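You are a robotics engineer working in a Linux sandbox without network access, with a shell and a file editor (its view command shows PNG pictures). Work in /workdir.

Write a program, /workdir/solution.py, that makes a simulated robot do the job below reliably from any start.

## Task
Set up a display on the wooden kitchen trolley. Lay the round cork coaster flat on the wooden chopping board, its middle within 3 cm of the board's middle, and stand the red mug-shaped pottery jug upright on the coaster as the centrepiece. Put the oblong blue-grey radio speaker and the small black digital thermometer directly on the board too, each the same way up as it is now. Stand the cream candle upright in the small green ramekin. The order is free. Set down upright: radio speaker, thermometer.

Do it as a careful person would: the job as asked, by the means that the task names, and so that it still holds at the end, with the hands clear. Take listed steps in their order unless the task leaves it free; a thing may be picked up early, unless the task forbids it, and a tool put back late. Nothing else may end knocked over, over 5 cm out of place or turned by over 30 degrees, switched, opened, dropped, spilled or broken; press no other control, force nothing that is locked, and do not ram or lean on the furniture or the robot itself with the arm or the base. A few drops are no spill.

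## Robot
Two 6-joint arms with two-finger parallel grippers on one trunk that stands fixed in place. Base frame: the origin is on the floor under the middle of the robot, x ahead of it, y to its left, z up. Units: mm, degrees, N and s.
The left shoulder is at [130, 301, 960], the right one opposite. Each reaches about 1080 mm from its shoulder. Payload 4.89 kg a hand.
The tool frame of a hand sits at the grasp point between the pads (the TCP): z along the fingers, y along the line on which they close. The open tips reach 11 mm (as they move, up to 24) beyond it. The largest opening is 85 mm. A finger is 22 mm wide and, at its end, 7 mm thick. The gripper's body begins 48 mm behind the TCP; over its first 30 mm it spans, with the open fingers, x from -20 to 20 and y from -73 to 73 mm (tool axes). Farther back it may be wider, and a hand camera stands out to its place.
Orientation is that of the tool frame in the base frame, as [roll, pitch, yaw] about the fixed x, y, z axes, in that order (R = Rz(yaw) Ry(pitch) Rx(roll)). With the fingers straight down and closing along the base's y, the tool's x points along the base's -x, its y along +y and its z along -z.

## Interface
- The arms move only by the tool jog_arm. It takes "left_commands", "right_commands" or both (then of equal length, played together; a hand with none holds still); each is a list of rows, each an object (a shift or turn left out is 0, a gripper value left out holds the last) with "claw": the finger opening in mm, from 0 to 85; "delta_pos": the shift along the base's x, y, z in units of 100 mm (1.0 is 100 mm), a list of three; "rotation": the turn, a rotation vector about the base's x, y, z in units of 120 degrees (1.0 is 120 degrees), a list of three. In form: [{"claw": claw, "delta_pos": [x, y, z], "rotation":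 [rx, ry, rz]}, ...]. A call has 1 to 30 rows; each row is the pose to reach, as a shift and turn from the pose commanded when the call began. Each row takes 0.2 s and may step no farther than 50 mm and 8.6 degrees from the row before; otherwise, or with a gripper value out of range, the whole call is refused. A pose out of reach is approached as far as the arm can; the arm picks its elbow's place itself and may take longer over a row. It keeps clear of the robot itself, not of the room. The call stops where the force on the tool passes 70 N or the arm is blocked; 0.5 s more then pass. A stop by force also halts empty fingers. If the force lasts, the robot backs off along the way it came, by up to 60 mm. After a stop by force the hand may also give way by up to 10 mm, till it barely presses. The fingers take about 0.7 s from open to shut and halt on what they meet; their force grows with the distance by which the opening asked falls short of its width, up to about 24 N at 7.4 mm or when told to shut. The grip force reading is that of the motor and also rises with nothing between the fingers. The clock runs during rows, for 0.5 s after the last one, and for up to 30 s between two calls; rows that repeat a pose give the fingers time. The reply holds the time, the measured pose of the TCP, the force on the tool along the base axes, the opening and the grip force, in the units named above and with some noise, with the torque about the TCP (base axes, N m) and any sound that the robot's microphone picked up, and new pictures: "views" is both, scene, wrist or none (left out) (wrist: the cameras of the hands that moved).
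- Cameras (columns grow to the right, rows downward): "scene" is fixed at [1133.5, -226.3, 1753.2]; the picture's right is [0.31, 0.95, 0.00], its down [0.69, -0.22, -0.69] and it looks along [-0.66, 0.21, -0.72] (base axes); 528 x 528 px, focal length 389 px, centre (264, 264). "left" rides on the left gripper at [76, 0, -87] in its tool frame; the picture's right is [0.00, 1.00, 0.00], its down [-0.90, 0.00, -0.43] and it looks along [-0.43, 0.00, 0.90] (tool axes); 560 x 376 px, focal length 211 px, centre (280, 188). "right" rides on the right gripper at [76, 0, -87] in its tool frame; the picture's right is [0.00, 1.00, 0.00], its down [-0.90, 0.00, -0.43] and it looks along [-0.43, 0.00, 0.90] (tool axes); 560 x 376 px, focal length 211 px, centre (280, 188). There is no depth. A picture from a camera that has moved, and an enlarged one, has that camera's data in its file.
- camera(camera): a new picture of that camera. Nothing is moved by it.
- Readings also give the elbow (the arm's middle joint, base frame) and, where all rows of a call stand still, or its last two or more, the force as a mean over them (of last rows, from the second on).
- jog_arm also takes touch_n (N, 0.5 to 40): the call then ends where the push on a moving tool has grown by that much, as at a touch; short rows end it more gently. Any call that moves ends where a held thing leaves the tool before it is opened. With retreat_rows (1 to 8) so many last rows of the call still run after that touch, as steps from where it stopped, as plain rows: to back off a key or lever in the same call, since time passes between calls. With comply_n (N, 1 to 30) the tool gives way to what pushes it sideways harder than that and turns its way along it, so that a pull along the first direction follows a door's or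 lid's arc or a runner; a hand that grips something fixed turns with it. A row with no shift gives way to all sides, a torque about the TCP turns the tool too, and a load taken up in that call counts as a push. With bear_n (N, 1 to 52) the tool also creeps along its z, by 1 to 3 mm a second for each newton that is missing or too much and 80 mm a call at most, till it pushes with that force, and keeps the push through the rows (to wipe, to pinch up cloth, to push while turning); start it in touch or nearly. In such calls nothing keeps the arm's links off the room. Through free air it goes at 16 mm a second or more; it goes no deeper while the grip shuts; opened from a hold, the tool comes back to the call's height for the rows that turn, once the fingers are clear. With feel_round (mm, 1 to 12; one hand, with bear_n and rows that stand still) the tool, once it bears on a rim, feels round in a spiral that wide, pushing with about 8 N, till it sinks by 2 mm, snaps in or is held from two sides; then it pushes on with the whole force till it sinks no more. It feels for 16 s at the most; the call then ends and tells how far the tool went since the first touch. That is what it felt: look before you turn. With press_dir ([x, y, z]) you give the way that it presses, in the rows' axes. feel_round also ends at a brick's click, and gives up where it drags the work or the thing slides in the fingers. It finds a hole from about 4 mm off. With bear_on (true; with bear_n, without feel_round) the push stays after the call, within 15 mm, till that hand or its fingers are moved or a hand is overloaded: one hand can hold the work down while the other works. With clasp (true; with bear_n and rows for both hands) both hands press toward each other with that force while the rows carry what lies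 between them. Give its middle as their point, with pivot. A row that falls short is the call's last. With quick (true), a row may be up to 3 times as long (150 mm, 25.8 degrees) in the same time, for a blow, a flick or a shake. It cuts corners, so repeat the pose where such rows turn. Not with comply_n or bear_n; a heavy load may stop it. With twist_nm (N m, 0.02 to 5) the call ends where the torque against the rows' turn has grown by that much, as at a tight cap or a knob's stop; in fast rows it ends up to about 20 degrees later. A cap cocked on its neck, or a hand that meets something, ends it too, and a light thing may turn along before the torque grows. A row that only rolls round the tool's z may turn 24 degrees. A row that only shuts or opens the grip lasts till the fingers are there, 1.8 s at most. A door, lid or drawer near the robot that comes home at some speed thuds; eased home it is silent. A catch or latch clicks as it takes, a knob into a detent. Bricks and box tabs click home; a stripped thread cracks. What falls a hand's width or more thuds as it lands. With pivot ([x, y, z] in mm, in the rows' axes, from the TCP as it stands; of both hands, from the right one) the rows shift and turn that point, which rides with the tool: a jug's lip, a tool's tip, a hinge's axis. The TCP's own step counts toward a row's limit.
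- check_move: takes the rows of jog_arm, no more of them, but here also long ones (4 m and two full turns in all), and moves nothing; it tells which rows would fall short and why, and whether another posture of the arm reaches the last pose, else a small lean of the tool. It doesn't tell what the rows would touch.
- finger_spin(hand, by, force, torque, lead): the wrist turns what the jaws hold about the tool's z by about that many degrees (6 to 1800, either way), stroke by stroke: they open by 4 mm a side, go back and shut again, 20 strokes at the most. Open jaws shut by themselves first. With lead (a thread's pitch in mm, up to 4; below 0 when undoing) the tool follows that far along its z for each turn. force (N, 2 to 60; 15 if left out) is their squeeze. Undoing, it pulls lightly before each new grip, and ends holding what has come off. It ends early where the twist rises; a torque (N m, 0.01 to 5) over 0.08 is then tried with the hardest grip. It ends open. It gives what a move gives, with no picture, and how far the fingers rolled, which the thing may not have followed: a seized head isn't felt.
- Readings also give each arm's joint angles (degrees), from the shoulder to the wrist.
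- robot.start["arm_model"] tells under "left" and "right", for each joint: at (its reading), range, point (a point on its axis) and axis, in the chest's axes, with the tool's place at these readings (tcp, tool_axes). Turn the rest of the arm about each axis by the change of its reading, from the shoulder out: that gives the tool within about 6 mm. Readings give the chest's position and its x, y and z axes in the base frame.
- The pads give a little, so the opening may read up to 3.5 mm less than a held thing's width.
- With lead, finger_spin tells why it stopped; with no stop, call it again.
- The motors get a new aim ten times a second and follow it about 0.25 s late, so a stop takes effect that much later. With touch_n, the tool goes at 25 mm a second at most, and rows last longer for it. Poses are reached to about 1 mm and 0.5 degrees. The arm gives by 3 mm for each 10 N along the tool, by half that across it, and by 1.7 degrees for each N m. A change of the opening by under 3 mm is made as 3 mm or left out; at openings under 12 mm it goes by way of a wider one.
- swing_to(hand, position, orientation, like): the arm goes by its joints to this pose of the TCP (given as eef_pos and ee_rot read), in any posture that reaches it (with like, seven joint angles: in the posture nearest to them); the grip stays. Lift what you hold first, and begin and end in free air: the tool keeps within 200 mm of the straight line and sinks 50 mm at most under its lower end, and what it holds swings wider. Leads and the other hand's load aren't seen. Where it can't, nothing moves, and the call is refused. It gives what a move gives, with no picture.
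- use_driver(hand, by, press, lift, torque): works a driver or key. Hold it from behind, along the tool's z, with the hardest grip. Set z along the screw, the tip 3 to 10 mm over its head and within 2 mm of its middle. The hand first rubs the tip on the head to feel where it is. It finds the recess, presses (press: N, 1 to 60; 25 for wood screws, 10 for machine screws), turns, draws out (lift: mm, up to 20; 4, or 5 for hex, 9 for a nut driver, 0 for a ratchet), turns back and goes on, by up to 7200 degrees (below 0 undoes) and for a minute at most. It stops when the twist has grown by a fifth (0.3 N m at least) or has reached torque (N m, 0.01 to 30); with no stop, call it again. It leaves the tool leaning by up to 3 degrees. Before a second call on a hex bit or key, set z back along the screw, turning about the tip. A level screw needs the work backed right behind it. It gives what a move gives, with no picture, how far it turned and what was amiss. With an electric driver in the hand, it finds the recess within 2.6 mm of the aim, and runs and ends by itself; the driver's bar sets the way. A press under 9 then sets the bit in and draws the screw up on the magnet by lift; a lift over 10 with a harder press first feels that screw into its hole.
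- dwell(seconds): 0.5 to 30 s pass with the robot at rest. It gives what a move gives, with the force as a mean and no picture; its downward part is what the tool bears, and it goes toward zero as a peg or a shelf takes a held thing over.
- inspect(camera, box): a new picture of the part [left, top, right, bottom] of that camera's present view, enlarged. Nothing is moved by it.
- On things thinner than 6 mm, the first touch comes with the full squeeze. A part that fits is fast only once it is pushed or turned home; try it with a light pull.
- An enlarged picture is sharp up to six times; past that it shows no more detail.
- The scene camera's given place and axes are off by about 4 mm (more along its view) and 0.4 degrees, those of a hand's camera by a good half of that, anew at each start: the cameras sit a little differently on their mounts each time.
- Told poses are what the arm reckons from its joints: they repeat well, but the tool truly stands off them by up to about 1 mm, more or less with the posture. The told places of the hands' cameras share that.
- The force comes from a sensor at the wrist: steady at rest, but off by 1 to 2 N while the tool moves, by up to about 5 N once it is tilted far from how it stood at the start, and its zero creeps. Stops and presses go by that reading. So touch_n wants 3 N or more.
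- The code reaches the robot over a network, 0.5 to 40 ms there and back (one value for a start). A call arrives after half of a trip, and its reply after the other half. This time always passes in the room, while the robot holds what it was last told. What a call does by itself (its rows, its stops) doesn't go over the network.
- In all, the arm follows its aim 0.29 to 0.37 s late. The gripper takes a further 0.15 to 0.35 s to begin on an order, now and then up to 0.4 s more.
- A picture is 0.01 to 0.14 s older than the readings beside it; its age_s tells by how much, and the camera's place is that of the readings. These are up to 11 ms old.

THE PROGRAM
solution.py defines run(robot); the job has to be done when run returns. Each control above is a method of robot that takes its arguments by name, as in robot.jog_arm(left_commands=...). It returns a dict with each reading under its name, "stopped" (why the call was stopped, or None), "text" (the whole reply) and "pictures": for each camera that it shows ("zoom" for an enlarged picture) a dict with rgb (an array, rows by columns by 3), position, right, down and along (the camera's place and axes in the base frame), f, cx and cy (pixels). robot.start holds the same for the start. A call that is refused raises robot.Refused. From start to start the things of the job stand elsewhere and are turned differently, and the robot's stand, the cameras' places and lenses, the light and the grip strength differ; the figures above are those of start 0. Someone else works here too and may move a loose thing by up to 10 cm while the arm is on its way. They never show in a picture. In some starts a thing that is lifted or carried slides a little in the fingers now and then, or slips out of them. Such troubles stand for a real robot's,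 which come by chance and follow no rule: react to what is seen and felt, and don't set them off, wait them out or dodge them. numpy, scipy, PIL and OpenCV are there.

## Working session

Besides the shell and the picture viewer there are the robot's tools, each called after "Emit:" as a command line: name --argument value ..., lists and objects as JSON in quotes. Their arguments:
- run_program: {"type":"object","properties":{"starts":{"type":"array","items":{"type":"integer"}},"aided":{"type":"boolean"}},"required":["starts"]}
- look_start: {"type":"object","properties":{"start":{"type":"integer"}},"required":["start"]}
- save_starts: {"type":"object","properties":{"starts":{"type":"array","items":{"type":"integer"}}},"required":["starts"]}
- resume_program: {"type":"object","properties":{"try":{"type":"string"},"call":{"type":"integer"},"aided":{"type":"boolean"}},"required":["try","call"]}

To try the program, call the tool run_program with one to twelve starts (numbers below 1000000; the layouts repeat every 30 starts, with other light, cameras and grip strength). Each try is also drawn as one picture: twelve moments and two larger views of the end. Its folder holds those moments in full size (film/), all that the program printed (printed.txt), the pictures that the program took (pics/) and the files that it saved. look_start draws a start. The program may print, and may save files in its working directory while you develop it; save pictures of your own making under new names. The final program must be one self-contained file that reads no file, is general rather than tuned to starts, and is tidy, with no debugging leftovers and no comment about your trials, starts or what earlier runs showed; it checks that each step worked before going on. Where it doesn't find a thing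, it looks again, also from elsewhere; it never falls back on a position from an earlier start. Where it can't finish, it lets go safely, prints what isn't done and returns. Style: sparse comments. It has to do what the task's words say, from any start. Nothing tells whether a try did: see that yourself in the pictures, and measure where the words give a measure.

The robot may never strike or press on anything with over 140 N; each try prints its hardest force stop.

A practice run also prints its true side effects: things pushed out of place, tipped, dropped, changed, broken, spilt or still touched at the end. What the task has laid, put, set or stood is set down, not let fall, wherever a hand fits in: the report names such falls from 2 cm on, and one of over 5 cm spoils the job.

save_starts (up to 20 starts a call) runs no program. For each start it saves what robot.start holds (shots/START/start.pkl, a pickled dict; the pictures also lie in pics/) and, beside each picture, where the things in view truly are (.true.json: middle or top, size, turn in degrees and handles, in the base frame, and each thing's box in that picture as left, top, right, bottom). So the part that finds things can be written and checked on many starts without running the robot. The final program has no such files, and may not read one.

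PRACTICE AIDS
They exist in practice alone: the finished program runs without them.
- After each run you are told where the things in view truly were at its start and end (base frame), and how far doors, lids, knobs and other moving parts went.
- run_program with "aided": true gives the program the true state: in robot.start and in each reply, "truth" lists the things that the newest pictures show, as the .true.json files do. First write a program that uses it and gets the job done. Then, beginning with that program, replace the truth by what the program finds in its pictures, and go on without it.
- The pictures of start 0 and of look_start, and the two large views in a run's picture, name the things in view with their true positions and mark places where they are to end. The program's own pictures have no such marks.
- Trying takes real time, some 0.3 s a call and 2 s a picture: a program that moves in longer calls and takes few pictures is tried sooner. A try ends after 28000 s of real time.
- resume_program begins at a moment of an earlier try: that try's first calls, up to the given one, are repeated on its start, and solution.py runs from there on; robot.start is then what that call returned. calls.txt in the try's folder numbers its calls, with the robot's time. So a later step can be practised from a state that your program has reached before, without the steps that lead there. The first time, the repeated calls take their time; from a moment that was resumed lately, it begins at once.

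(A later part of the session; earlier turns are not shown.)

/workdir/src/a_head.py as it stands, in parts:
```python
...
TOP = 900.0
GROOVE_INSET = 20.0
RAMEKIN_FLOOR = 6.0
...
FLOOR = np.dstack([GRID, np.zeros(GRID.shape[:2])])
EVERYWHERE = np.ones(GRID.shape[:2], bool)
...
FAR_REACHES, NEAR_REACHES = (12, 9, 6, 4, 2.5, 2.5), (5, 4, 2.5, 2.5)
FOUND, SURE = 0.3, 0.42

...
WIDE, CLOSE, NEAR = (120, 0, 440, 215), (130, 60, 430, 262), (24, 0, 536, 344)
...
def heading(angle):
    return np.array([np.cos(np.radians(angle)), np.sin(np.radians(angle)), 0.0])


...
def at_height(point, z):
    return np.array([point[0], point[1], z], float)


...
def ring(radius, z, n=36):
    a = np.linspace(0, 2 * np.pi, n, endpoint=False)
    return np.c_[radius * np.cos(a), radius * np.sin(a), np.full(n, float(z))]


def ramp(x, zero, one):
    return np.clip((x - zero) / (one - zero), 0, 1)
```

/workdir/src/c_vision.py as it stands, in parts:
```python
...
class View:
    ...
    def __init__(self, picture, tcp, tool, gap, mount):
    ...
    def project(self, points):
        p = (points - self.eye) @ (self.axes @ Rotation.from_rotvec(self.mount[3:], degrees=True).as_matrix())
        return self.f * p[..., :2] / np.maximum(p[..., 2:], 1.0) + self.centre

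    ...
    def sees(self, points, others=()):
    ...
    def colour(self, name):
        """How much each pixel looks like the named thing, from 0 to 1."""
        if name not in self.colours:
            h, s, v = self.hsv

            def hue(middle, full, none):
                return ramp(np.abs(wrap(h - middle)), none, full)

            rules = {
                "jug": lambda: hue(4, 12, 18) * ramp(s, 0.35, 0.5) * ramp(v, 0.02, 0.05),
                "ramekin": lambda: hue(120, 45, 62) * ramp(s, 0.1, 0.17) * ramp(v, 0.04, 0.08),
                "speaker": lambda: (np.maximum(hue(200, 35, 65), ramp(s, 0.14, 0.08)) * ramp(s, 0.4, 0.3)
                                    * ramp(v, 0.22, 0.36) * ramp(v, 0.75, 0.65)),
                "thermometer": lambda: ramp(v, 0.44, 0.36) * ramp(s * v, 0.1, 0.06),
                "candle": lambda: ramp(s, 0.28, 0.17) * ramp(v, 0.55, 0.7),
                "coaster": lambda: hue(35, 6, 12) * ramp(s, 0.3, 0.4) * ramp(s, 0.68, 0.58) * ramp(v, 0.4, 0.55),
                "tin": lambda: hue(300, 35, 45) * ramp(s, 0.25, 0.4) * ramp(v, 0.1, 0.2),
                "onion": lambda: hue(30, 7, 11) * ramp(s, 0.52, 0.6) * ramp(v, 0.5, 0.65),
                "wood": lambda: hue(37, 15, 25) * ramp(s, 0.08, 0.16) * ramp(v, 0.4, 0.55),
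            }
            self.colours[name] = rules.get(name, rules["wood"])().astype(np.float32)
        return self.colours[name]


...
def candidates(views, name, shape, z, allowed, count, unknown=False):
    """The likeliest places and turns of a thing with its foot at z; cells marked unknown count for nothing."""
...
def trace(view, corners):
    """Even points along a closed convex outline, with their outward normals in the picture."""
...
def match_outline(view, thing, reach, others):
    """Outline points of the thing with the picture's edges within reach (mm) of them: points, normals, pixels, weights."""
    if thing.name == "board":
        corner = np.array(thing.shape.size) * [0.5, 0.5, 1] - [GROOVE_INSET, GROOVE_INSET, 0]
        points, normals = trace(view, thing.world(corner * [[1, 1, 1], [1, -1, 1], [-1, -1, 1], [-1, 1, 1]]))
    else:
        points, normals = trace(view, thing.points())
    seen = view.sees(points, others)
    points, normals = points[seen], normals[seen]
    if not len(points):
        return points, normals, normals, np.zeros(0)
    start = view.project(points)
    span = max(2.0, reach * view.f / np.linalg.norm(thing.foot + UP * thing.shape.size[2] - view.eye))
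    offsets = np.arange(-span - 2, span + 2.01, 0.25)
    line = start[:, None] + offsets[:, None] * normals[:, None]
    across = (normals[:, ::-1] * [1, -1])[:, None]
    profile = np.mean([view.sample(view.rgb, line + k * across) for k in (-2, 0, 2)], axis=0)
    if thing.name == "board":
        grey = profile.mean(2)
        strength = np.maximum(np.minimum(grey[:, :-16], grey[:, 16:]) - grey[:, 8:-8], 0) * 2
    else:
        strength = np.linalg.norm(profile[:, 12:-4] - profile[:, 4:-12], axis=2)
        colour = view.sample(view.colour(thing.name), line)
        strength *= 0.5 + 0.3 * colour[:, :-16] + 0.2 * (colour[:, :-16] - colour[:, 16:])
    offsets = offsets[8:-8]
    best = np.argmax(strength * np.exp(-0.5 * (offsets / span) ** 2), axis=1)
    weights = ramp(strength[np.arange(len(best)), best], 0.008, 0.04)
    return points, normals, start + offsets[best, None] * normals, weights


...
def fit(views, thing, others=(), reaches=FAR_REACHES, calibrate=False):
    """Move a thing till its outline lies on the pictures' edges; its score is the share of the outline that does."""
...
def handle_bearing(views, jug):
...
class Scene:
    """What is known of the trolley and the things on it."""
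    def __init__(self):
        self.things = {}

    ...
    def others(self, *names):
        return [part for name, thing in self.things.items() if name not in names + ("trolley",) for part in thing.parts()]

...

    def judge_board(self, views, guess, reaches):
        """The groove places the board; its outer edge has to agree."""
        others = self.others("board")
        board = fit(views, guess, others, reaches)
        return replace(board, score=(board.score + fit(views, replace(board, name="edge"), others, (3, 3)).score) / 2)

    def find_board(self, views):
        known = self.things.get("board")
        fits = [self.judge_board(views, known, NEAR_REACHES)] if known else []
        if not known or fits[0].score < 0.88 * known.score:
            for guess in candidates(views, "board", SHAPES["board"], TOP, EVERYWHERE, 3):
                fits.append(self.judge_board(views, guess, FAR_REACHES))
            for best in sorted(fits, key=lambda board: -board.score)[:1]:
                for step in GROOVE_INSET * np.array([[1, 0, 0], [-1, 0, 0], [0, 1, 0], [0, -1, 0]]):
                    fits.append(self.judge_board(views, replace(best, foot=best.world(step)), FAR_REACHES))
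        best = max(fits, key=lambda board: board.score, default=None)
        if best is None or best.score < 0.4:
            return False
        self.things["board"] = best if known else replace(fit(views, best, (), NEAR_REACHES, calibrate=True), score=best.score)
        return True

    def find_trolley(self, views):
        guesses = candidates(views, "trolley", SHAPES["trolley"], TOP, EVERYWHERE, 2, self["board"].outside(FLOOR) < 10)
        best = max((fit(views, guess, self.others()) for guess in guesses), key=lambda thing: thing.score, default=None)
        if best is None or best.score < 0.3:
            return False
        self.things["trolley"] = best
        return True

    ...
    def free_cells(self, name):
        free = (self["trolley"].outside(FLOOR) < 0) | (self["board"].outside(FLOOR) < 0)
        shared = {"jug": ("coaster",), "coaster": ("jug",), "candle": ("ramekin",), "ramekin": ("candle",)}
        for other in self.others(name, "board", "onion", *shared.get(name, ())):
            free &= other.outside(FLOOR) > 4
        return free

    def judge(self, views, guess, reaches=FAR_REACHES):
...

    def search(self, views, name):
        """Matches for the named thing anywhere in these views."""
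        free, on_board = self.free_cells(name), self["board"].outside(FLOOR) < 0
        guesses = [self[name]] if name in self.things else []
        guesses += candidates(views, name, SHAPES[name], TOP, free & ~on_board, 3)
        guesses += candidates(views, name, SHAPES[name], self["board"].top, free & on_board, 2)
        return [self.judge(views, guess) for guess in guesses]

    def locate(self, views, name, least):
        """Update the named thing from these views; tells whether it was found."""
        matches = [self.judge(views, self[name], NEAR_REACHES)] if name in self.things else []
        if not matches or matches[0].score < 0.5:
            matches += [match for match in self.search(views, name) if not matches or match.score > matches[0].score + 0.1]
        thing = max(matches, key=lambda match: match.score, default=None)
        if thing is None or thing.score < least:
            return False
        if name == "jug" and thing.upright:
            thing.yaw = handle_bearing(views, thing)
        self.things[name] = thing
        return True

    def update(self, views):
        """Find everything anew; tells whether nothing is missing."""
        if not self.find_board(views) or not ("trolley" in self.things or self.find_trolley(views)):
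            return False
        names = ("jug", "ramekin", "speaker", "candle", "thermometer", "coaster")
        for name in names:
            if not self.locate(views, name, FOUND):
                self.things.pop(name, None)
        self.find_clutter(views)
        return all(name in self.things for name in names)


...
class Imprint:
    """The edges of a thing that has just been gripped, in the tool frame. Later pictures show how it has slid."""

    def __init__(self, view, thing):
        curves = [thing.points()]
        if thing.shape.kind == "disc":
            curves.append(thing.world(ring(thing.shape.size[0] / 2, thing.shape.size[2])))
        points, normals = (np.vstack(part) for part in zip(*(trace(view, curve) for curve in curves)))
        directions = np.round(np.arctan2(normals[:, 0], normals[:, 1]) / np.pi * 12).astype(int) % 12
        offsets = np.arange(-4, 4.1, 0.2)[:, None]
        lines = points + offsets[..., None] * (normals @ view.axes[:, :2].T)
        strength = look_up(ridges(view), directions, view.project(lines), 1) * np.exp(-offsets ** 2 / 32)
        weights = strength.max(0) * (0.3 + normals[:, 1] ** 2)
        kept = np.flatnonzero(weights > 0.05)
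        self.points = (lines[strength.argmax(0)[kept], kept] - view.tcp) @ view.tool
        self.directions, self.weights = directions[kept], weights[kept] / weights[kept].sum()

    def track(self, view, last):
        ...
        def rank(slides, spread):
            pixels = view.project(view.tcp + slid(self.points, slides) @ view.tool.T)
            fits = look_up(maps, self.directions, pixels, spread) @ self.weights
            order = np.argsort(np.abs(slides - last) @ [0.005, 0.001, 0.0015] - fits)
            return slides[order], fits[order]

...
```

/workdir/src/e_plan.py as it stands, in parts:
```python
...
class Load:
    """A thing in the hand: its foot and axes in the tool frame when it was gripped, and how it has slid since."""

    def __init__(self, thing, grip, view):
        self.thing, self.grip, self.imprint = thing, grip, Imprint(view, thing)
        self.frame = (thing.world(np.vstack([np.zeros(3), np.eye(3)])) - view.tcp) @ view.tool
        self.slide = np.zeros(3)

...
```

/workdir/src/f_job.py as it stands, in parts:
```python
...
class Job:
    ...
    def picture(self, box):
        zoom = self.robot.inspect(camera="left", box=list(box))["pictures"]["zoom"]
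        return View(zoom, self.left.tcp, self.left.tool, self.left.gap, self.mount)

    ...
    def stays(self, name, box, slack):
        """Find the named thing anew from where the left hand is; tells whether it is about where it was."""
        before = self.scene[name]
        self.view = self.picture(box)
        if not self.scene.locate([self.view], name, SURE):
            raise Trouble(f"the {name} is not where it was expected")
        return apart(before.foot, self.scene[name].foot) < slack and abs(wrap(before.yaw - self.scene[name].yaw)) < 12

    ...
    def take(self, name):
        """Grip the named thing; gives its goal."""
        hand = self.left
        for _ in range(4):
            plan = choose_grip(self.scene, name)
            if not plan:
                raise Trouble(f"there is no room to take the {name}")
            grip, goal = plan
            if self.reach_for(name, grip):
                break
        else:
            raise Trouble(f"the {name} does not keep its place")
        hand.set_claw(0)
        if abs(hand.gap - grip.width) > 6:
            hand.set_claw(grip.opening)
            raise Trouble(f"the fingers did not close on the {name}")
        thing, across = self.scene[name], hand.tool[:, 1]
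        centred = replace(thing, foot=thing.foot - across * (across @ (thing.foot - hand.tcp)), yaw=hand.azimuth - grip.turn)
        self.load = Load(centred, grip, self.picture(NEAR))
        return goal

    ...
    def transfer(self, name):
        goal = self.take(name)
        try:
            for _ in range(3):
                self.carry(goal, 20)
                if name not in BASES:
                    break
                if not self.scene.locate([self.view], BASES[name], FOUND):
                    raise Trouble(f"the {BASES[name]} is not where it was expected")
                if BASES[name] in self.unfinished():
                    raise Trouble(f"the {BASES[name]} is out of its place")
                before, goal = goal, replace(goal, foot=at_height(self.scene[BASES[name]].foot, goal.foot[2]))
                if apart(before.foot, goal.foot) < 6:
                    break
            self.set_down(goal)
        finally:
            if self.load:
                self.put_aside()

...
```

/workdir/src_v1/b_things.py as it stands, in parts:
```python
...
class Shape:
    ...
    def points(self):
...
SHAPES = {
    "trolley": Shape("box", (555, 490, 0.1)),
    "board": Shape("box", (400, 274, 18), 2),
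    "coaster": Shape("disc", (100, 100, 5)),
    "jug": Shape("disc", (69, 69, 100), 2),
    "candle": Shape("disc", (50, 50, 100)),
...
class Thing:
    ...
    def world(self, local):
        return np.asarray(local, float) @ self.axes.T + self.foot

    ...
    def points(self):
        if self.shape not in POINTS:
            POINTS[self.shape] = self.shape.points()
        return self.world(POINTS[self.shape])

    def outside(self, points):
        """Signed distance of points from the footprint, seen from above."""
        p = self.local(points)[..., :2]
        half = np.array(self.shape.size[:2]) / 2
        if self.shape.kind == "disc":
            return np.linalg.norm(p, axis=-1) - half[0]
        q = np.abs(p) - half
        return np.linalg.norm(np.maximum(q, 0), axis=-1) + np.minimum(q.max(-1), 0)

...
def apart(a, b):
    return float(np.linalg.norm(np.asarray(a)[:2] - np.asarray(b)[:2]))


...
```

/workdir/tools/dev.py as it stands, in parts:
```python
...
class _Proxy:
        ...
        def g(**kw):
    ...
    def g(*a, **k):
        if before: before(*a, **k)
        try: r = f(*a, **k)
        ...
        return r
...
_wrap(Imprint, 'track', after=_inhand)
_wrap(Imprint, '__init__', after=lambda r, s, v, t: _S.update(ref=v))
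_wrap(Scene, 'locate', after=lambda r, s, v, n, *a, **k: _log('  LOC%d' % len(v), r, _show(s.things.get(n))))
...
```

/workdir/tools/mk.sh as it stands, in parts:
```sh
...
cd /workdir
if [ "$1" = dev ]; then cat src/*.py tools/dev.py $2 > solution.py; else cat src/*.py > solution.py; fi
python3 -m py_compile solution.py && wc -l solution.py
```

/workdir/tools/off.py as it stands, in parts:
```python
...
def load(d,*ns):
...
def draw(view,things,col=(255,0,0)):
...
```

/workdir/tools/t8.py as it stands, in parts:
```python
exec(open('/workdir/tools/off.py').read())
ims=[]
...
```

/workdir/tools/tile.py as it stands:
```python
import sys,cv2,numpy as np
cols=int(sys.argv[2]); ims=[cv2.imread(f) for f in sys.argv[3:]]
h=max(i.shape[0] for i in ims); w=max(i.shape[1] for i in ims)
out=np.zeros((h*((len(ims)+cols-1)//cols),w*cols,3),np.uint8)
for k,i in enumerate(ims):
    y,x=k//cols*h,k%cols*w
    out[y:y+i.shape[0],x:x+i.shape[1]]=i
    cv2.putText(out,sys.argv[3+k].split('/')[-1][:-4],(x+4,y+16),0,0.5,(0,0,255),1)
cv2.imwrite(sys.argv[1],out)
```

View /workdir/out/a.png

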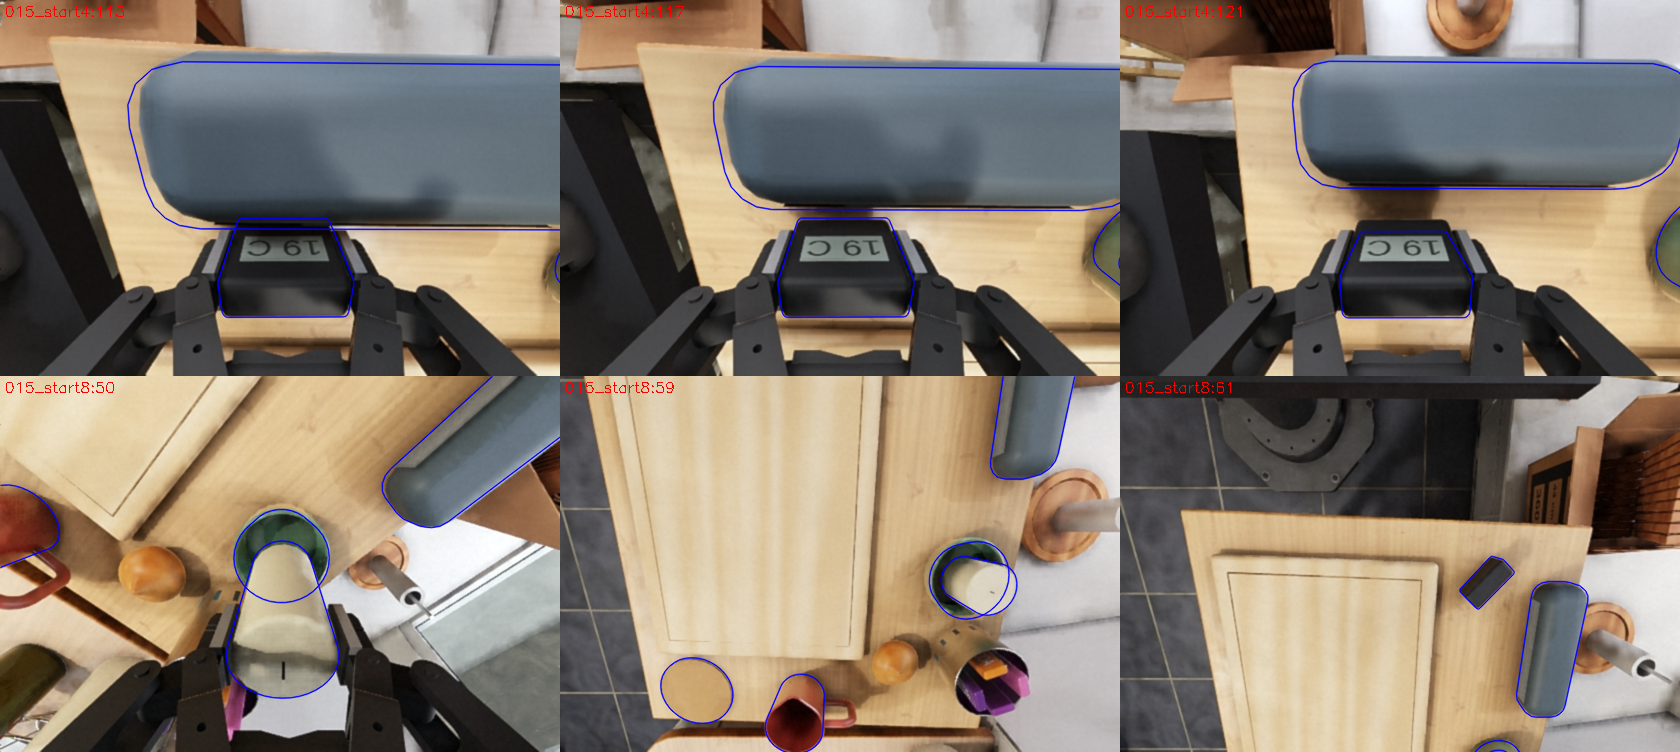

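```bash
cd /workdir && cat > tools/t9.py <<'E'
exec(open('/workdir/tools/off.py').read())
KEY=sys.argv[1]; ims=[]
for a in sys.argv[2:]:
    d,n=a.split(':'); (v,),S,tr=load('runs/'+d,int(n)); g=tr[KEY]
    t=replace(S[KEY],foot=at_height(g['centre'],S[KEY].foot[2]))
    u=v.project(t.points()); c=u.mean(0); r=np.ptp(u,axis=0).max()*0.75; k=130/r
    M=np.array([[k,0,130-k*c[0]],[0,k,130-k*c[1]]]); im=cv2.warpAffine(draw(v,[]),M,(260,260),flags=cv2.INTER_CUBIC); raw=im.copy()
    cv2.polylines(im,[cv2.convexHull(((u-c)*k+130).astype(np.int32))],True,(255,0,0),1)
    if KEY=='ramekin': cv2.polylines(im,[((v.project(t.world(ring(38.5,44)))-c)*k+130).astype(np.int32)],True,(0,0,255),1)
    m=cv2.cvtColor(cv2.warpAffine((v.colour(KEY)*255).astype(np.uint8),M,(260,260)),cv2.COLOR_GRAY2BGR)
    ims.append(np.vstack([raw,im,m]))
cv2.imwrite('out/%s.png'%KEY,np.hstack(ims))
E
python3 tools/t9.py ramekin 015_start8:6 015_start8:50 015_start8:59 015_start2:34 015_start4:53 015_start1:42; python3 tools/t9.py thermometer 015_start1:158 015_start1:160 015_start7:202 015_start7:204 015_start7:250 015_start7:248;  python3 tools/tile.py out/a.png 1 out/ramekin.png out/thermometer.png
```

```text
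Traceback (most recent call last):
  File "/workdir/tools/t9.py", line 5, in <module>
    t=replace(S[KEY],foot=at_height(g['centre'],S[KEY].foot[2]))
              ~^^^^^
  File "<string>", line 469, in __getitem__
KeyError: 'ramekin'
[ WARN:0@0.006] global loadsave.cpp:275 findDecoder imread_('out/ramekin.png'): can't open/read file: check file path/integrity
Traceback (most recent call last):
  File "/workdir/tools/tile.py", line 3, in <module>
    h=max(i.shape[0] for i in ims); w=max(i.shape[1] for i in ims)
  File "/workdir/tools/tile.py", line 3, in <genexpr>
    h=max(i.shape[0] for i in ims); w=max(i.shape[1] for i in ims)
          ^^^^^^^
AttributeError: 'NoneType' object has no attribute 'shape'
```

View /workdir/out/a.png

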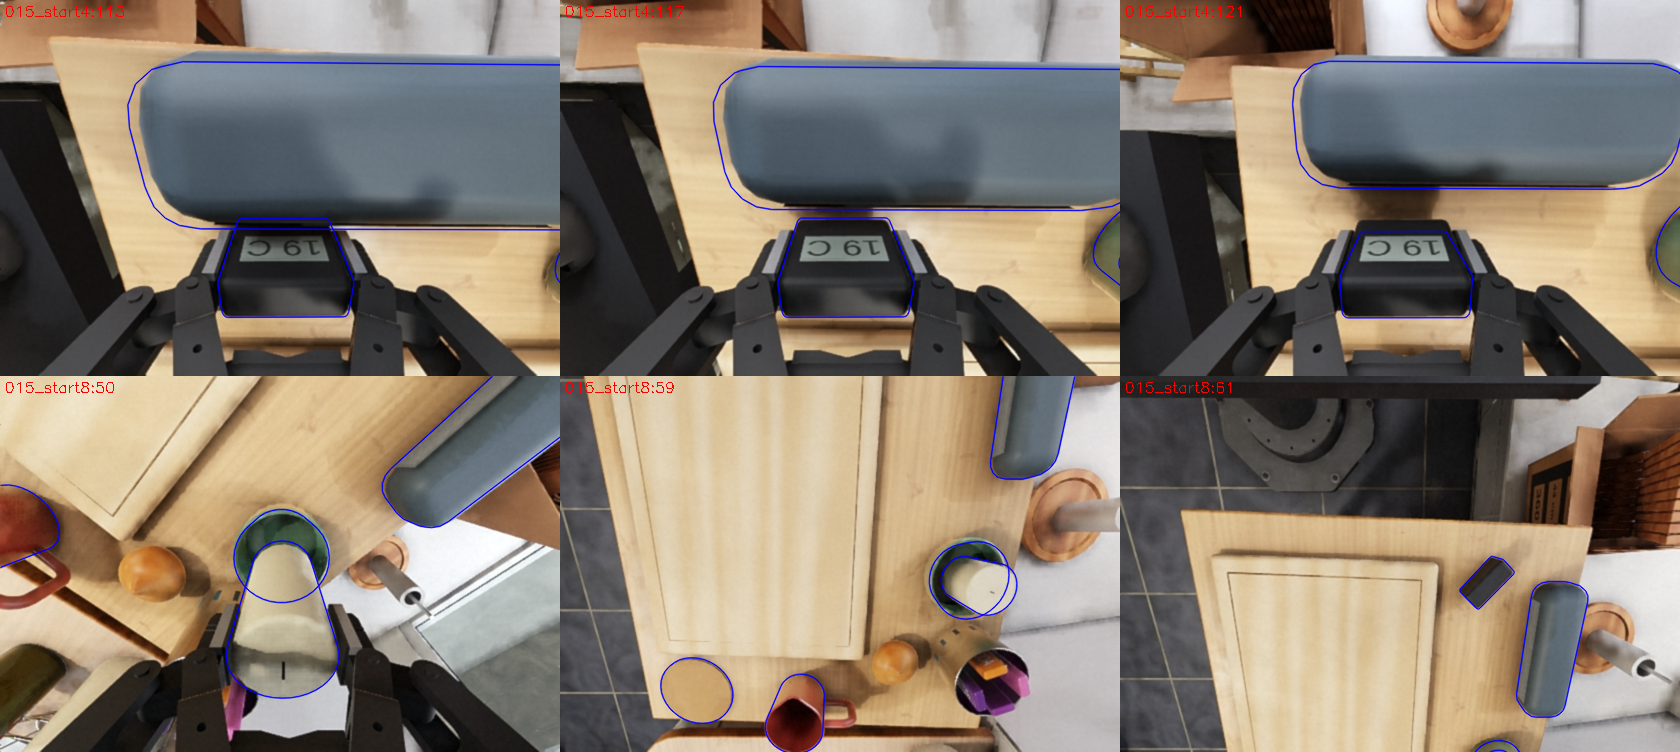

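```bash
cd /workdir && sed -i "s/t=replace(S\[KEY\],foot=at_height(g\['centre'\],S\[KEY\].foot\[2\]))/t=Thing(KEY,SHAPES[KEY],at_height(g['centre'],g['foot_top_z'][0]),g['yaw'])/; s/ims.append(np.vstack(\[raw,im,m\]))/ims.append(np.vstack([im,m] if KEY!='ramekin' else [raw,im]))/" tools/t9.py && python3 tools/t9.py ramekin 015_start8:6 015_start8:50 015_start8:59 015_start2:34 015_start4:53 015_start1:42; python3 tools/t9.py thermometer 015_start1:158 015_start1:160 015_start7:202 015_start7:204 015_start7:250 015_start7:248;  python3 tools/tile.py out/a.png 1 out/ramekin.png out/thermometer.png
```

```text
(no output)
```

View /workdir/out/a.png

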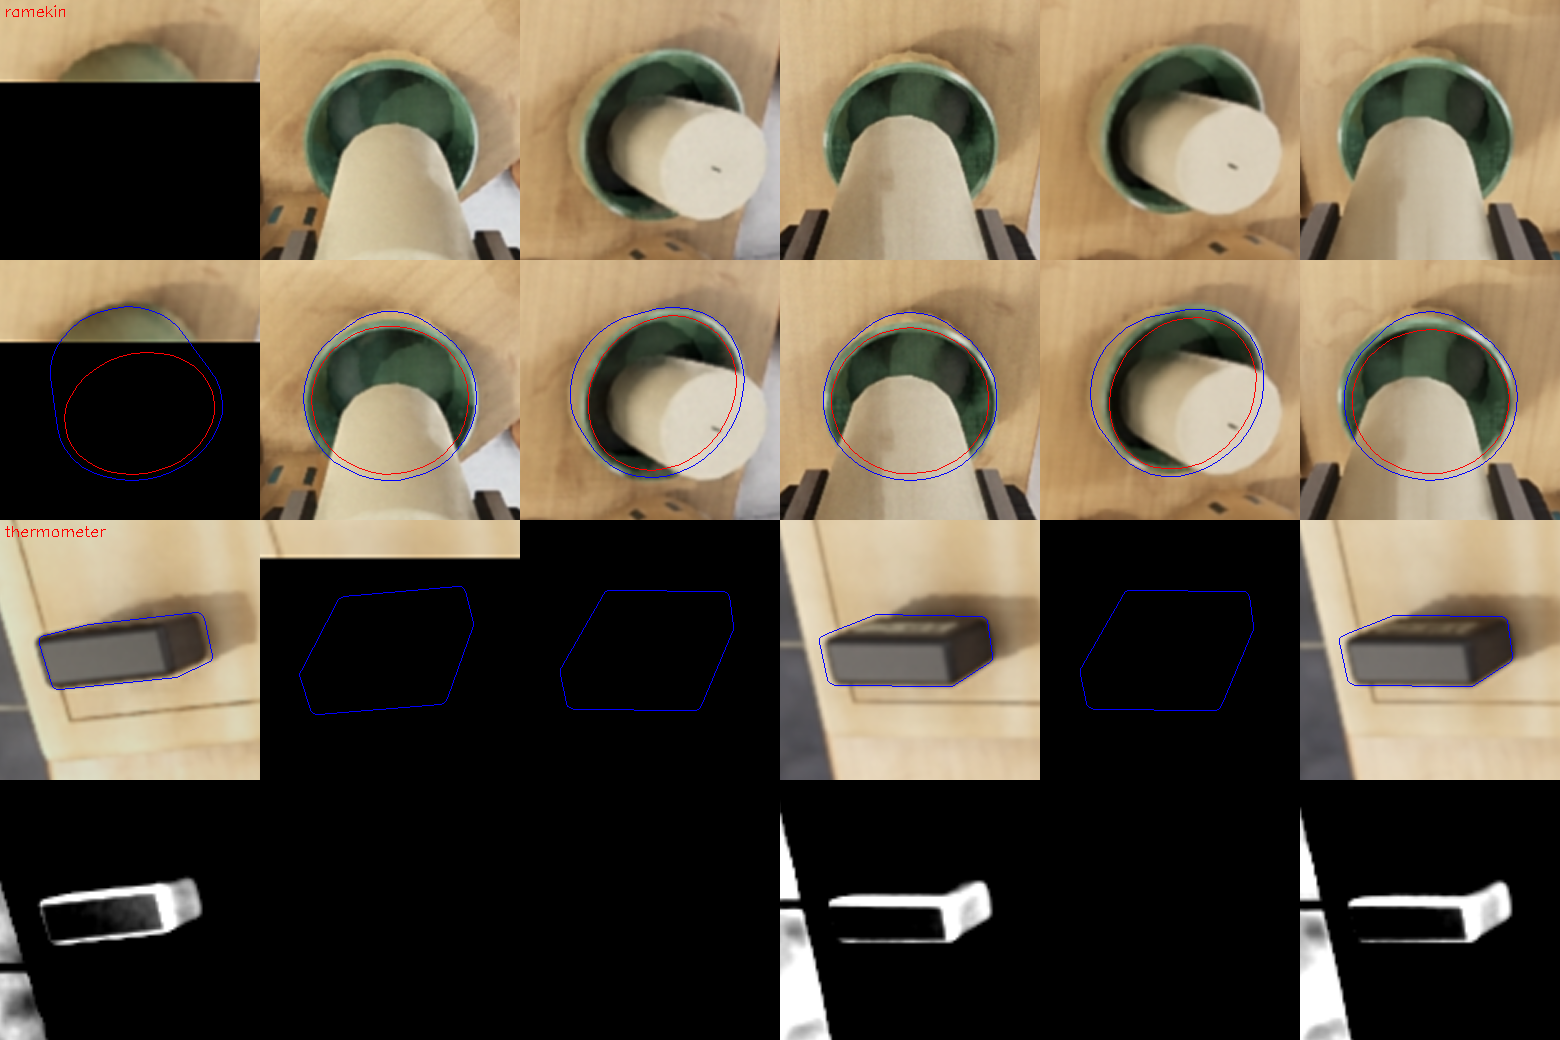

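```bash
cd /workdir && cat > tools/reg.py <<'E'
"""replay surveys offline: reg.py 'patch code' runprefix..."""
exec(open('/workdir/tools/off.py').read())
import multiprocessing as mp; cv2.setNumThreads(1)
exec(sys.argv[1])
def err(t,g):
    c=np.array(g['centre'],float)
    if t.name=='jug': c-=21*heading(g['yaw'])
    return apart(t.foot,c)
def one(d):
    out=[]; pics=[]; S=Scene(); first=True; mount=None
    for l in open(d+'/log.txt'):
        w=l.split()
        if '> survey' in l: pics=[]
        if 'picture v' in l: pics.append(int(w[-1][1:]))
        if 'LOC1 True ramekin' in l:
            V,S,tr=load(d,pics[-1]); S.locate(V,'ramekin',0); out.append(('near ramekin',err(S['ramekin'],tr['ramekin']),S['ramekin'].score,d[5:],pics[-1]))
        if 'UPDATE' in l:
            V,S,tr=load(d,*pics)
            if first: S=Scene(); V[0].mount[:]=0
            else: S['board'].score=score
            S.update(V); score=S['board'].score
            for k in ('board','jug','ramekin','speaker','candle','thermometer','coaster'):
                if tr[k]['tilt']<10: out.append((('first ' if first else 'later ')+k,)+((err(S[k],tr[k]),S[k].score) if k in S.things else (99,0))+(d[5:],pics[-1]))
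            first=False
    return out
with mp.Pool(2) as P: R=sum(P.map(one,sorted(sum([glob.glob('runs/%s*'%a) for a in sys.argv[2:]],[]))),[])
for k in sorted({r[0] for r in R}):
    r=[x for x in R if x[0]==k]; e=max(r,key=lambda x:x[1]); s=min(r,key=lambda x:x[2])
    print('%-18s n=%3d err med %.1f max %.1f (%s:%d) score med %.2f min %.2f (%s:%d)'%(k,len(r),np.median([x[1] for x in r]),e[1],*e[3:],np.median([x[2] for x in r]),*s[2:]))
E
python3 - <<'E'
p='src/c_vision.py'; s=open(p).read()
s=s.replace('''    if thing.name == "board":
        corner = np.array(thing.shape.size) * [0.5, 0.5, 1] - [GROOVE_INSET, GROOVE_INSET, 0]
        points, normals = trace(view, thing.world(corner * [[1, 1, 1], [1, -1, 1], [-1, -1, 1], [-1, 1, 1]]))
    else:
        points, normals = trace(view, thing.points())
    seen''','''    points, normals = trace(view, thing.marks())
    seen''')
s=s.replace("        points, normals = trace(view, thing.points())\n        image","        points, normals = trace(view, thing.marks())\n        image")
s=s.replace('"thermometer": lambda: ramp(v, 0.44, 0.36) * ramp(s * v, 0.1, 0.06),','"thermometer": lambda: ramp(v, 0.6, 0.5) * ramp(s * v, 0.1, 0.06),')
s=s.replace("def __init__(self, view, thing):\n        curves","def __init__(self, view, thing, others):\n        curves")
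s=s.replace("kept = np.flatnonzero(weights > 0.05)","kept = np.flatnonzero((weights > 0.05) & view.sees(points, others))")
s=s.replace('''            order = np.argsort(np.abs(slides - last) @ [0.005, 0.001, 0.0015] - fits)''','''            change = np.abs(slides - last)
            order = np.argsort(change @ [0.005, 0.001, 0.0015] + 0.06 * (change.max(1) > 3) - fits)''')
open(p,'w').write(s)
p='src/b_things.py'; s=open(p).read()
s=s.replace('''    def outside(self, points):''','''    def marks(self):
        """Points whose outline shows best in pictures: the board's groove, the ramekin's rim, else the whole body."""
        corner = np.array(self.shape.size) * [0.5, 0.5, 1]
        if self.name == "board":
            return self.world((corner - [GROOVE_INSET, GROOVE_INSET, 0]) * [[1, 1, 1], [1, -1, 1], [-1, -1, 1], [-1, 1, 1]])
        return self.world(ring(corner[0] - RIM_INSET, corner[2])) if self.name == "ramekin" else self.points()

    def outside(self, points):''')
open(p,'w').write(s)
p='src/a_head.py'; s=open(p).read()
s=s.replace("GROOVE_INSET = 20.0","GROOVE_INSET, RIM_INSET = 20.0, 2.0")
open(p,'w').write(s)
p='src/e_plan.py'; s=open(p).read()
s=s.replace("def __init__(self, thing, grip, view):","def __init__(self, thing, grip, view, others):").replace("Imprint(view, thing)","Imprint(view, thing, others)")
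open(p,'w').write(s)
p='src/f_job.py'; s=open(p).read()
s=s.replace("Load(centred, grip, self.picture(NEAR))","Load(centred, grip, self.picture(NEAR), self.scene.others(name))")
open(p,'w').write(s)
p='tools/dev.py'; s=open(p).read()
s=s.replace("lambda r, s, v, t: _S.update(ref=v)","lambda r, s, v, *a: _S.update(ref=v)")
open(p,'w').write(s)
E
time python3 tools/reg.py 'pass' 015 011; for r in 0.5 3.5; do python3 tools/reg.py "RIM_INSET=$r" 015 011 | grep ramekin; done
```

```text
first board        n= 18 err med 1.9 max 3.3 (011_start11:11) score med 0.71 min 0.51 (015_start7:13)
first candle       n= 18 err med 1.8 max 3.1 (011_start11:11) score med 0.63 min 0.48 (011_start2:11)
first coaster      n= 18 err med 2.2 max 3.5 (011_start11:11) score med 0.85 min 0.81 (011_start2:11)
first jug          n= 18 err med 2.1 max 4.2 (011_start11:11) score med 0.72 min 0.65 (011_start10:11)
first ramekin      n= 18 err med 2.9 max 4.7 (011_start11:11) score med 0.85 min 0.80 (011_start5:11)
first speaker      n= 18 err med 2.0 max 3.6 (011_start1:11) score med 0.73 min 0.66 (015_start4:13)
first thermometer  n= 18 err med 1.7 max 2.7 (011_start11:11) score med 0.69 min 0.46 (015_start2:13)
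later board        n=102 err med 1.9 max 23.0 (011_start7:73) score med 0.89 min 0.82 (011_start7:93)
later candle       n=102 err med 2.4 max 4.1 (011_start4:31) score med 0.66 min 0.55 (015_start2:45)
later coaster      n=102 err med 2.2 max 352.3 (011_start8:151) score med 0.70 min 0.00 (011_start8:93)
later jug          n= 95 err med 2.0 max 4.0 (011_start11:74) score med 0.72 min 0.65 (011_start6:111)
later ramekin      n=102 err med 2.0 max 4.3 (011_start11:32) score med 0.68 min 0.62 (011_start2:131)
later speaker      n=102 err med 2.4 max 4.4 (011_start11:112) score med 0.76 min 0.62 (011_start4:31)
later thermometer  n=102 err med 1.8 max 4.0 (011_start10:130) score med 0.70 min 0.45 (011_start2:73)
near ramekin       n= 20 err med 2.8 max 4.2 (011_start10:20) score med 0.88 min 0.73 (011_start6:20)
first ramekin      n= 18 err med 3.8 max 5.7 (011_start10:11) score med 0.83 min 0.74 (011_start5:11)
later ramekin      n=102 err med 3.2 max 5.5 (011_start11:74) score med 0.63 min 0.55 (011_start9:31)
near ramekin       n= 20 err med 2.2 max 4.8 (015_start2:34) score med 0.87 min 0.67 (011_start7:20)
first ramekin      n= 18 err med 2.2 max 2.9 (011_start10:11) score med 0.98 min 0.91 (015_start2:13)
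later ramekin      n=102 err med 1.8 max 5.6 (015_start4:246) score med 0.65 min 0.47 (015_start4:246)
near ramekin       n= 20 err med 2.2 max 5.4 (011_start10:20) score med 0.85 min 0.65 (011_start6:20)
real	2m26.392s
user	4m30.249s
sys	0m1.336s
```

```bash
cd /workdir && sed -i 's/GROOVE_INSET, RIM_INSET = 20.0, 2.0/GROOVE_INSET, RIM_INSET = 20.0, 3.0/' src/a_head.py && grep -E "picture v" runs/011_start7/log.txt | awk '{printf $NF" "}' | cut -c1-150; echo; grep -E "picture v" runs/011_start8/log.txt | awk '{printf $NF" "}' | tail -c 60; cat > tools/t10.py <<'E'
exec(open('/workdir/tools/off.py').read())
V,S,tr=load('runs/011_start7',71,73); b=S['board']; print(b.foot,b.yaw,tr['board']['centre'])
good=replace(b,foot=at_height(tr['board']['centre'],900))
for t in (b,good):
    f=fit(V,t,S.others('board'),NEAR_REACHES); e=fit(V,replace(f,name='edge'),S.others('board'),(3,3)); print(f.foot,f.score,e.score)
ims=[draw(v,[b]) for v in V]
for v,im in zip(V,ims): cv2.polylines(im,[v.project(b.marks()).astype(np.int32)],True,(0,0,255))
V,S,tr=load('runs/011_start8',149,151); S.update(V); print({k:(t.foot,round(t.score,2)) for k,t in S.things.items()})
ims+=[draw(v,[S['coaster'],S['jug']] if 'jug' in S.things else [S['coaster']]) for v in V]
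cv2.imwrite('out/a.png',np.vstack([np.hstack(ims[:2]),np.hstack(ims[2:])]))
E
python3 tools/t10.py
```

```text
v004 v006 v008 v011 v013 v020 v027 v029 v031 v033 v042 v051 v055 v069 v071 v073 v075 v082 v089 v091 v093 v095 v108 v110 v112 v114 v127 v129 v131 

v126 v128 v130 v132 v134 v136 v138 v140 v142 v144 v149 v151 [523.19 179.83 900.  ] -0.4601481056468447 [546.0, 178.0, 909.0]
[523.08 180.03 900.  ] 0.8609271523178808 0.7861021270490223
[546.21 179.82 900.  ] 0.911866385837396 0.9559276298752433
{'board': (array([561.58, 205.74, 900.  ]), 0.91), 'trolley': (array([594.12, 281.32, 900.  ]), 0.8), 'ramekin': (array([657.1 , 449.22, 900.  ]), np.float64(0.62)), 'speaker': (array([698.53, 199.78, 918.  ]), np.float32(0.84)), 'candle': (array([658.31, 447.7 , 906.  ]), np.float32(0.66)), 'thermometer': (array([419.23, 280.88, 918.  ]), np.float32(0.95)), 'coaster': (array([823.7 , 437.82, 900.  ]), np.float32(0.37)), 'tin': (array([754., 468., 900.]), 0.4), 'onion': (array([766., 374., 900.]), 0.86)}
```

View /workdir/out/a.png

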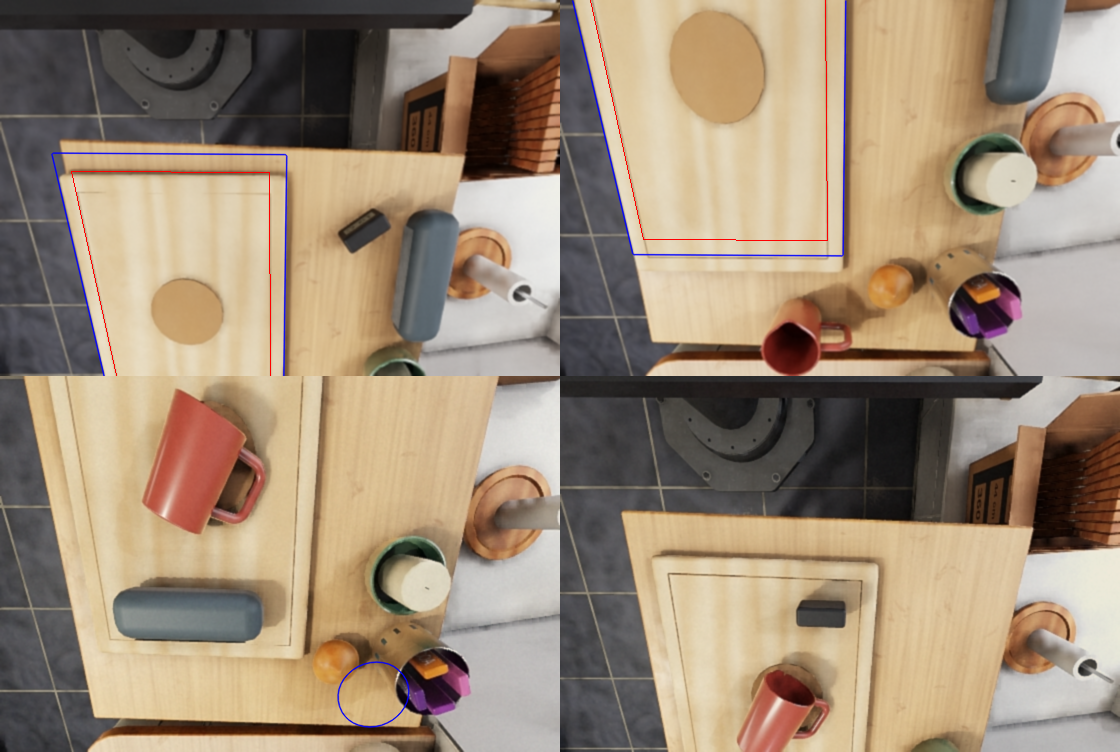

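```bash
cd /workdir && python3 - <<'E'
p='src/c_vision.py'; s=open(p).read()
a=s.index("    def find_board"); b=s.index("    def find_trolley")
s=s[:a]+'''    def find_board(self, views):
        guesses = candidates(views, "board", SHAPES["board"], TOP, EVERYWHERE, 3)
        best = max((self.judge_board(views, guess) for guess in guesses), key=lambda board: board.score, default=None)
        if best is None or best.score < 0.35:
            return False
        if "board" not in self.things:
            best = fit(views, best, (), NEAR_REACHES, calibrate=True)
        steps = GROOVE_INSET * np.array([[0, 0, 0], [1, 0, 0], [-1, 0, 0], [0, 1, 0], [0, -1, 0]])
        best = max((self.judge_board(views, replace(best, foot=best.world(step))) for step in steps), key=lambda board: board.score)
        self.things["board"] = best if "board" in self.things else fit(views, best, (), NEAR_REACHES, calibrate=True)
        return True

'''+s[b:]
s=s.replace("def judge_board(self, views, guess, reaches):","def judge_board(self, views, guess):").replace("board = fit(views, guess, others, reaches)","board = fit(views, guess, others)")
open(p,'w').write(s)
E
cat > tools/t11.py <<'E'
exec(open('/workdir/tools/off.py').read())
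import multiprocessing as mp; cv2.setNumThreads(1)
J=Scene.judge_board
def one(d):
    out=[]; pics=[]; first=True
    for l in open(d+'/log.txt'):
        w=l.split()
        if '> survey' in l: pics=[]
        if 'picture v' in l: pics.append(int(w[-1][1:]))
        if 'UPDATE' in l and len(out)<5:
            V,S,tr=load(d,*pics)
            if first: S=Scene(); V[0].mount[:]=0
            seen=[]
            def j(s,v,g): r=J(s,v,g); seen.append(r); return r
            Scene.judge_board=j; S.find_board(V); c=tr['board']['centre']; seen=seen[-5:]
            out.append('%.2f/%.2f'%(max([t.score for t in seen if apart(t.foot,c)<6],default=0),max([t.score for t in seen if apart(t.foot,c)>=6],default=0)))
            first=False
    return d[5:]+' '+' '.join(out)
with mp.Pool(2) as P: print('\n'.join(P.map(one,sorted(sum([glob.glob('runs/%s*'%a) for a in sys.argv[1:]],[])))))
E
time python3 tools/t11.py 011 015
```

```text
011_start1 0.88/0.76 0.93/0.81 0.94/0.82 0.94/0.81 0.91/0.86
011_start10 0.87/0.71 0.90/0.74 0.90/0.75 0.90/0.74 0.84/0.80
011_start11 0.87/0.72 0.88/0.73 0.87/0.74 0.88/0.76 0.87/0.80
011_start12 0.86/0.71 0.91/0.75 0.90/0.75 0.90/0.75 0.88/0.82
011_start2 0.83/0.71 0.86/0.74 0.88/0.75 0.87/0.74 0.87/0.74
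011_start3 0.84/0.71 0.90/0.75 0.89/0.75 0.89/0.75 0.90/0.81
011_start4 0.86/0.66 0.86/0.73 0.86/0.74 0.86/0.73 0.85/0.73
011_start5 0.85/0.71 0.92/0.75 0.90/0.76 0.87/0.76 0.88/0.81
011_start6 0.85/0.70 0.90/0.75 0.89/0.74 0.89/0.74 0.88/0.80
011_start7 0.89/0.76 0.93/0.82 0.93/0.82 0.93/0.82 0.98/0.85
011_start8 0.83/0.71 0.89/0.75 0.88/0.76 0.86/0.74 0.87/0.75
011_start9 0.93/0.72 0.95/0.76 0.95/0.75 0.95/0.77 0.93/0.82
015_start1 0.88/0.76 0.94/0.82 0.93/0.81 0.93/0.83 0.92/0.85
015_start2 0.83/0.70 0.86/0.72 0.88/0.75 0.87/0.74 0.90/0.81
015_start3 0.84/0.71 0.90/0.76 0.88/0.76 0.90/0.78 0.89/0.81
015_start4 0.85/0.66 0.85/0.74 0.86/0.75 0.85/0.74 0.85/0.75
015_start7 0.89/0.75 0.92/0.82 0.95/0.82 0.93/0.84 0.93/0.84
015_start8 0.84/0.71 0.89/0.76 0.89/0.77 0.88/0.76 0.86/0.84
real	1m59.417s
user	3m53.995s
sys	0m2.255s
```

```bash
cd /workdir && python3 - <<'E'
p='src/c_vision.py'; s=open(p).read()
a=s.index("    def find_board"); b=s.index("    def find_trolley")
s=s[:a]+'''    def find_board(self, views):
        """The groove and the edge look alike, so places one groove's inset apart are weighed against each other."""
        known = self.things.get("board")

        def best_of(guesses):
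            return max((self.judge_board(views, guess) for guess in guesses), default=None,
                       key=lambda board: board.score + (0.05 if known and apart(board.foot, known.foot) < 6 else 0))

        best = best_of(candidates(views, "board", SHAPES["board"], TOP, EVERYWHERE, 3))
        if best is None or best.score < 0.35:
            return False
        best = fit(views, best, self.others("board"), NEAR_REACHES, calibrate=not known)
        steps = GROOVE_INSET * np.array([[0, 0, 0], [1, 0, 0], [-1, 0, 0], [0, 1, 0], [0, -1, 0]])
        best = best_of(replace(best, foot=best.world(step)) for step in steps)
        self.things["board"] = fit(views, best, self.others("board"), NEAR_REACHES, calibrate=not known)
        return True

'''+s[b:]
a=s.index("    def search("); b=s.index("    def update(")
s=s[:a]+'''    def search(self, views, name):
        """Good matches for the named thing anywhere in these views."""
        free, on_board = self.free_cells(name), self["board"].outside(FLOOR) < 0
        guesses = [self[name]] if name in self.things else []
        guesses += candidates(views, name, SHAPES[name], TOP, free & ~on_board, 3)
        guesses += candidates(views, name, SHAPES[name], self["board"].top, free & on_board, 2)
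        return [match for match in (self.judge(views, guess) for guess in guesses) if match.score > CONVINCING[name]]

    def locate(self, views, name):
        """Update the named thing from these views; tells whether it was found."""
        matches = [self.judge(views, self[name], NEAR_REACHES)] if name in self.things else []
        if not matches or matches[0].score < 0.5:
            matches += [match for match in self.search(views, name) if not matches or match.score > matches[0].score + 0.1]
        thing = max(matches, key=lambda match: match.score, default=None)
        if thing is None or thing.score < PLAUSIBLE:
            return False
        if name == "jug" and thing.upright:
            thing.yaw = handle_bearing(views, thing)
        self.things[name] = thing
        return True

'''+s[b:]
s=s.replace("self.locate(views, name, FOUND)","self.locate(views, name)")
open(p,'w').write(s)
p='src/a_head.py'; s=open(p).read()
s=s.replace("FOUND, SURE = 0.3, 0.42",'PLAUSIBLE = 0.33\nCONVINCING = {"jug": 0.45, "ramekin": 0.45, "speaker": 0.45, "coaster": 0.5, "candle": 0.35, "thermometer": 0.35}')
open(p,'w').write(s)
p='src/f_job.py'; s=open(p).read()
s=s.replace("name, SURE)","name)").replace("BASES[name], FOUND)","BASES[name])")
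open(p,'w').write(s)
E
sed -i "s/S.locate(V,'ramekin',0)/S.locate(V,'ramekin')/" tools/reg.py; tools/mk.sh dev
```

```text
1301 solution.py
```

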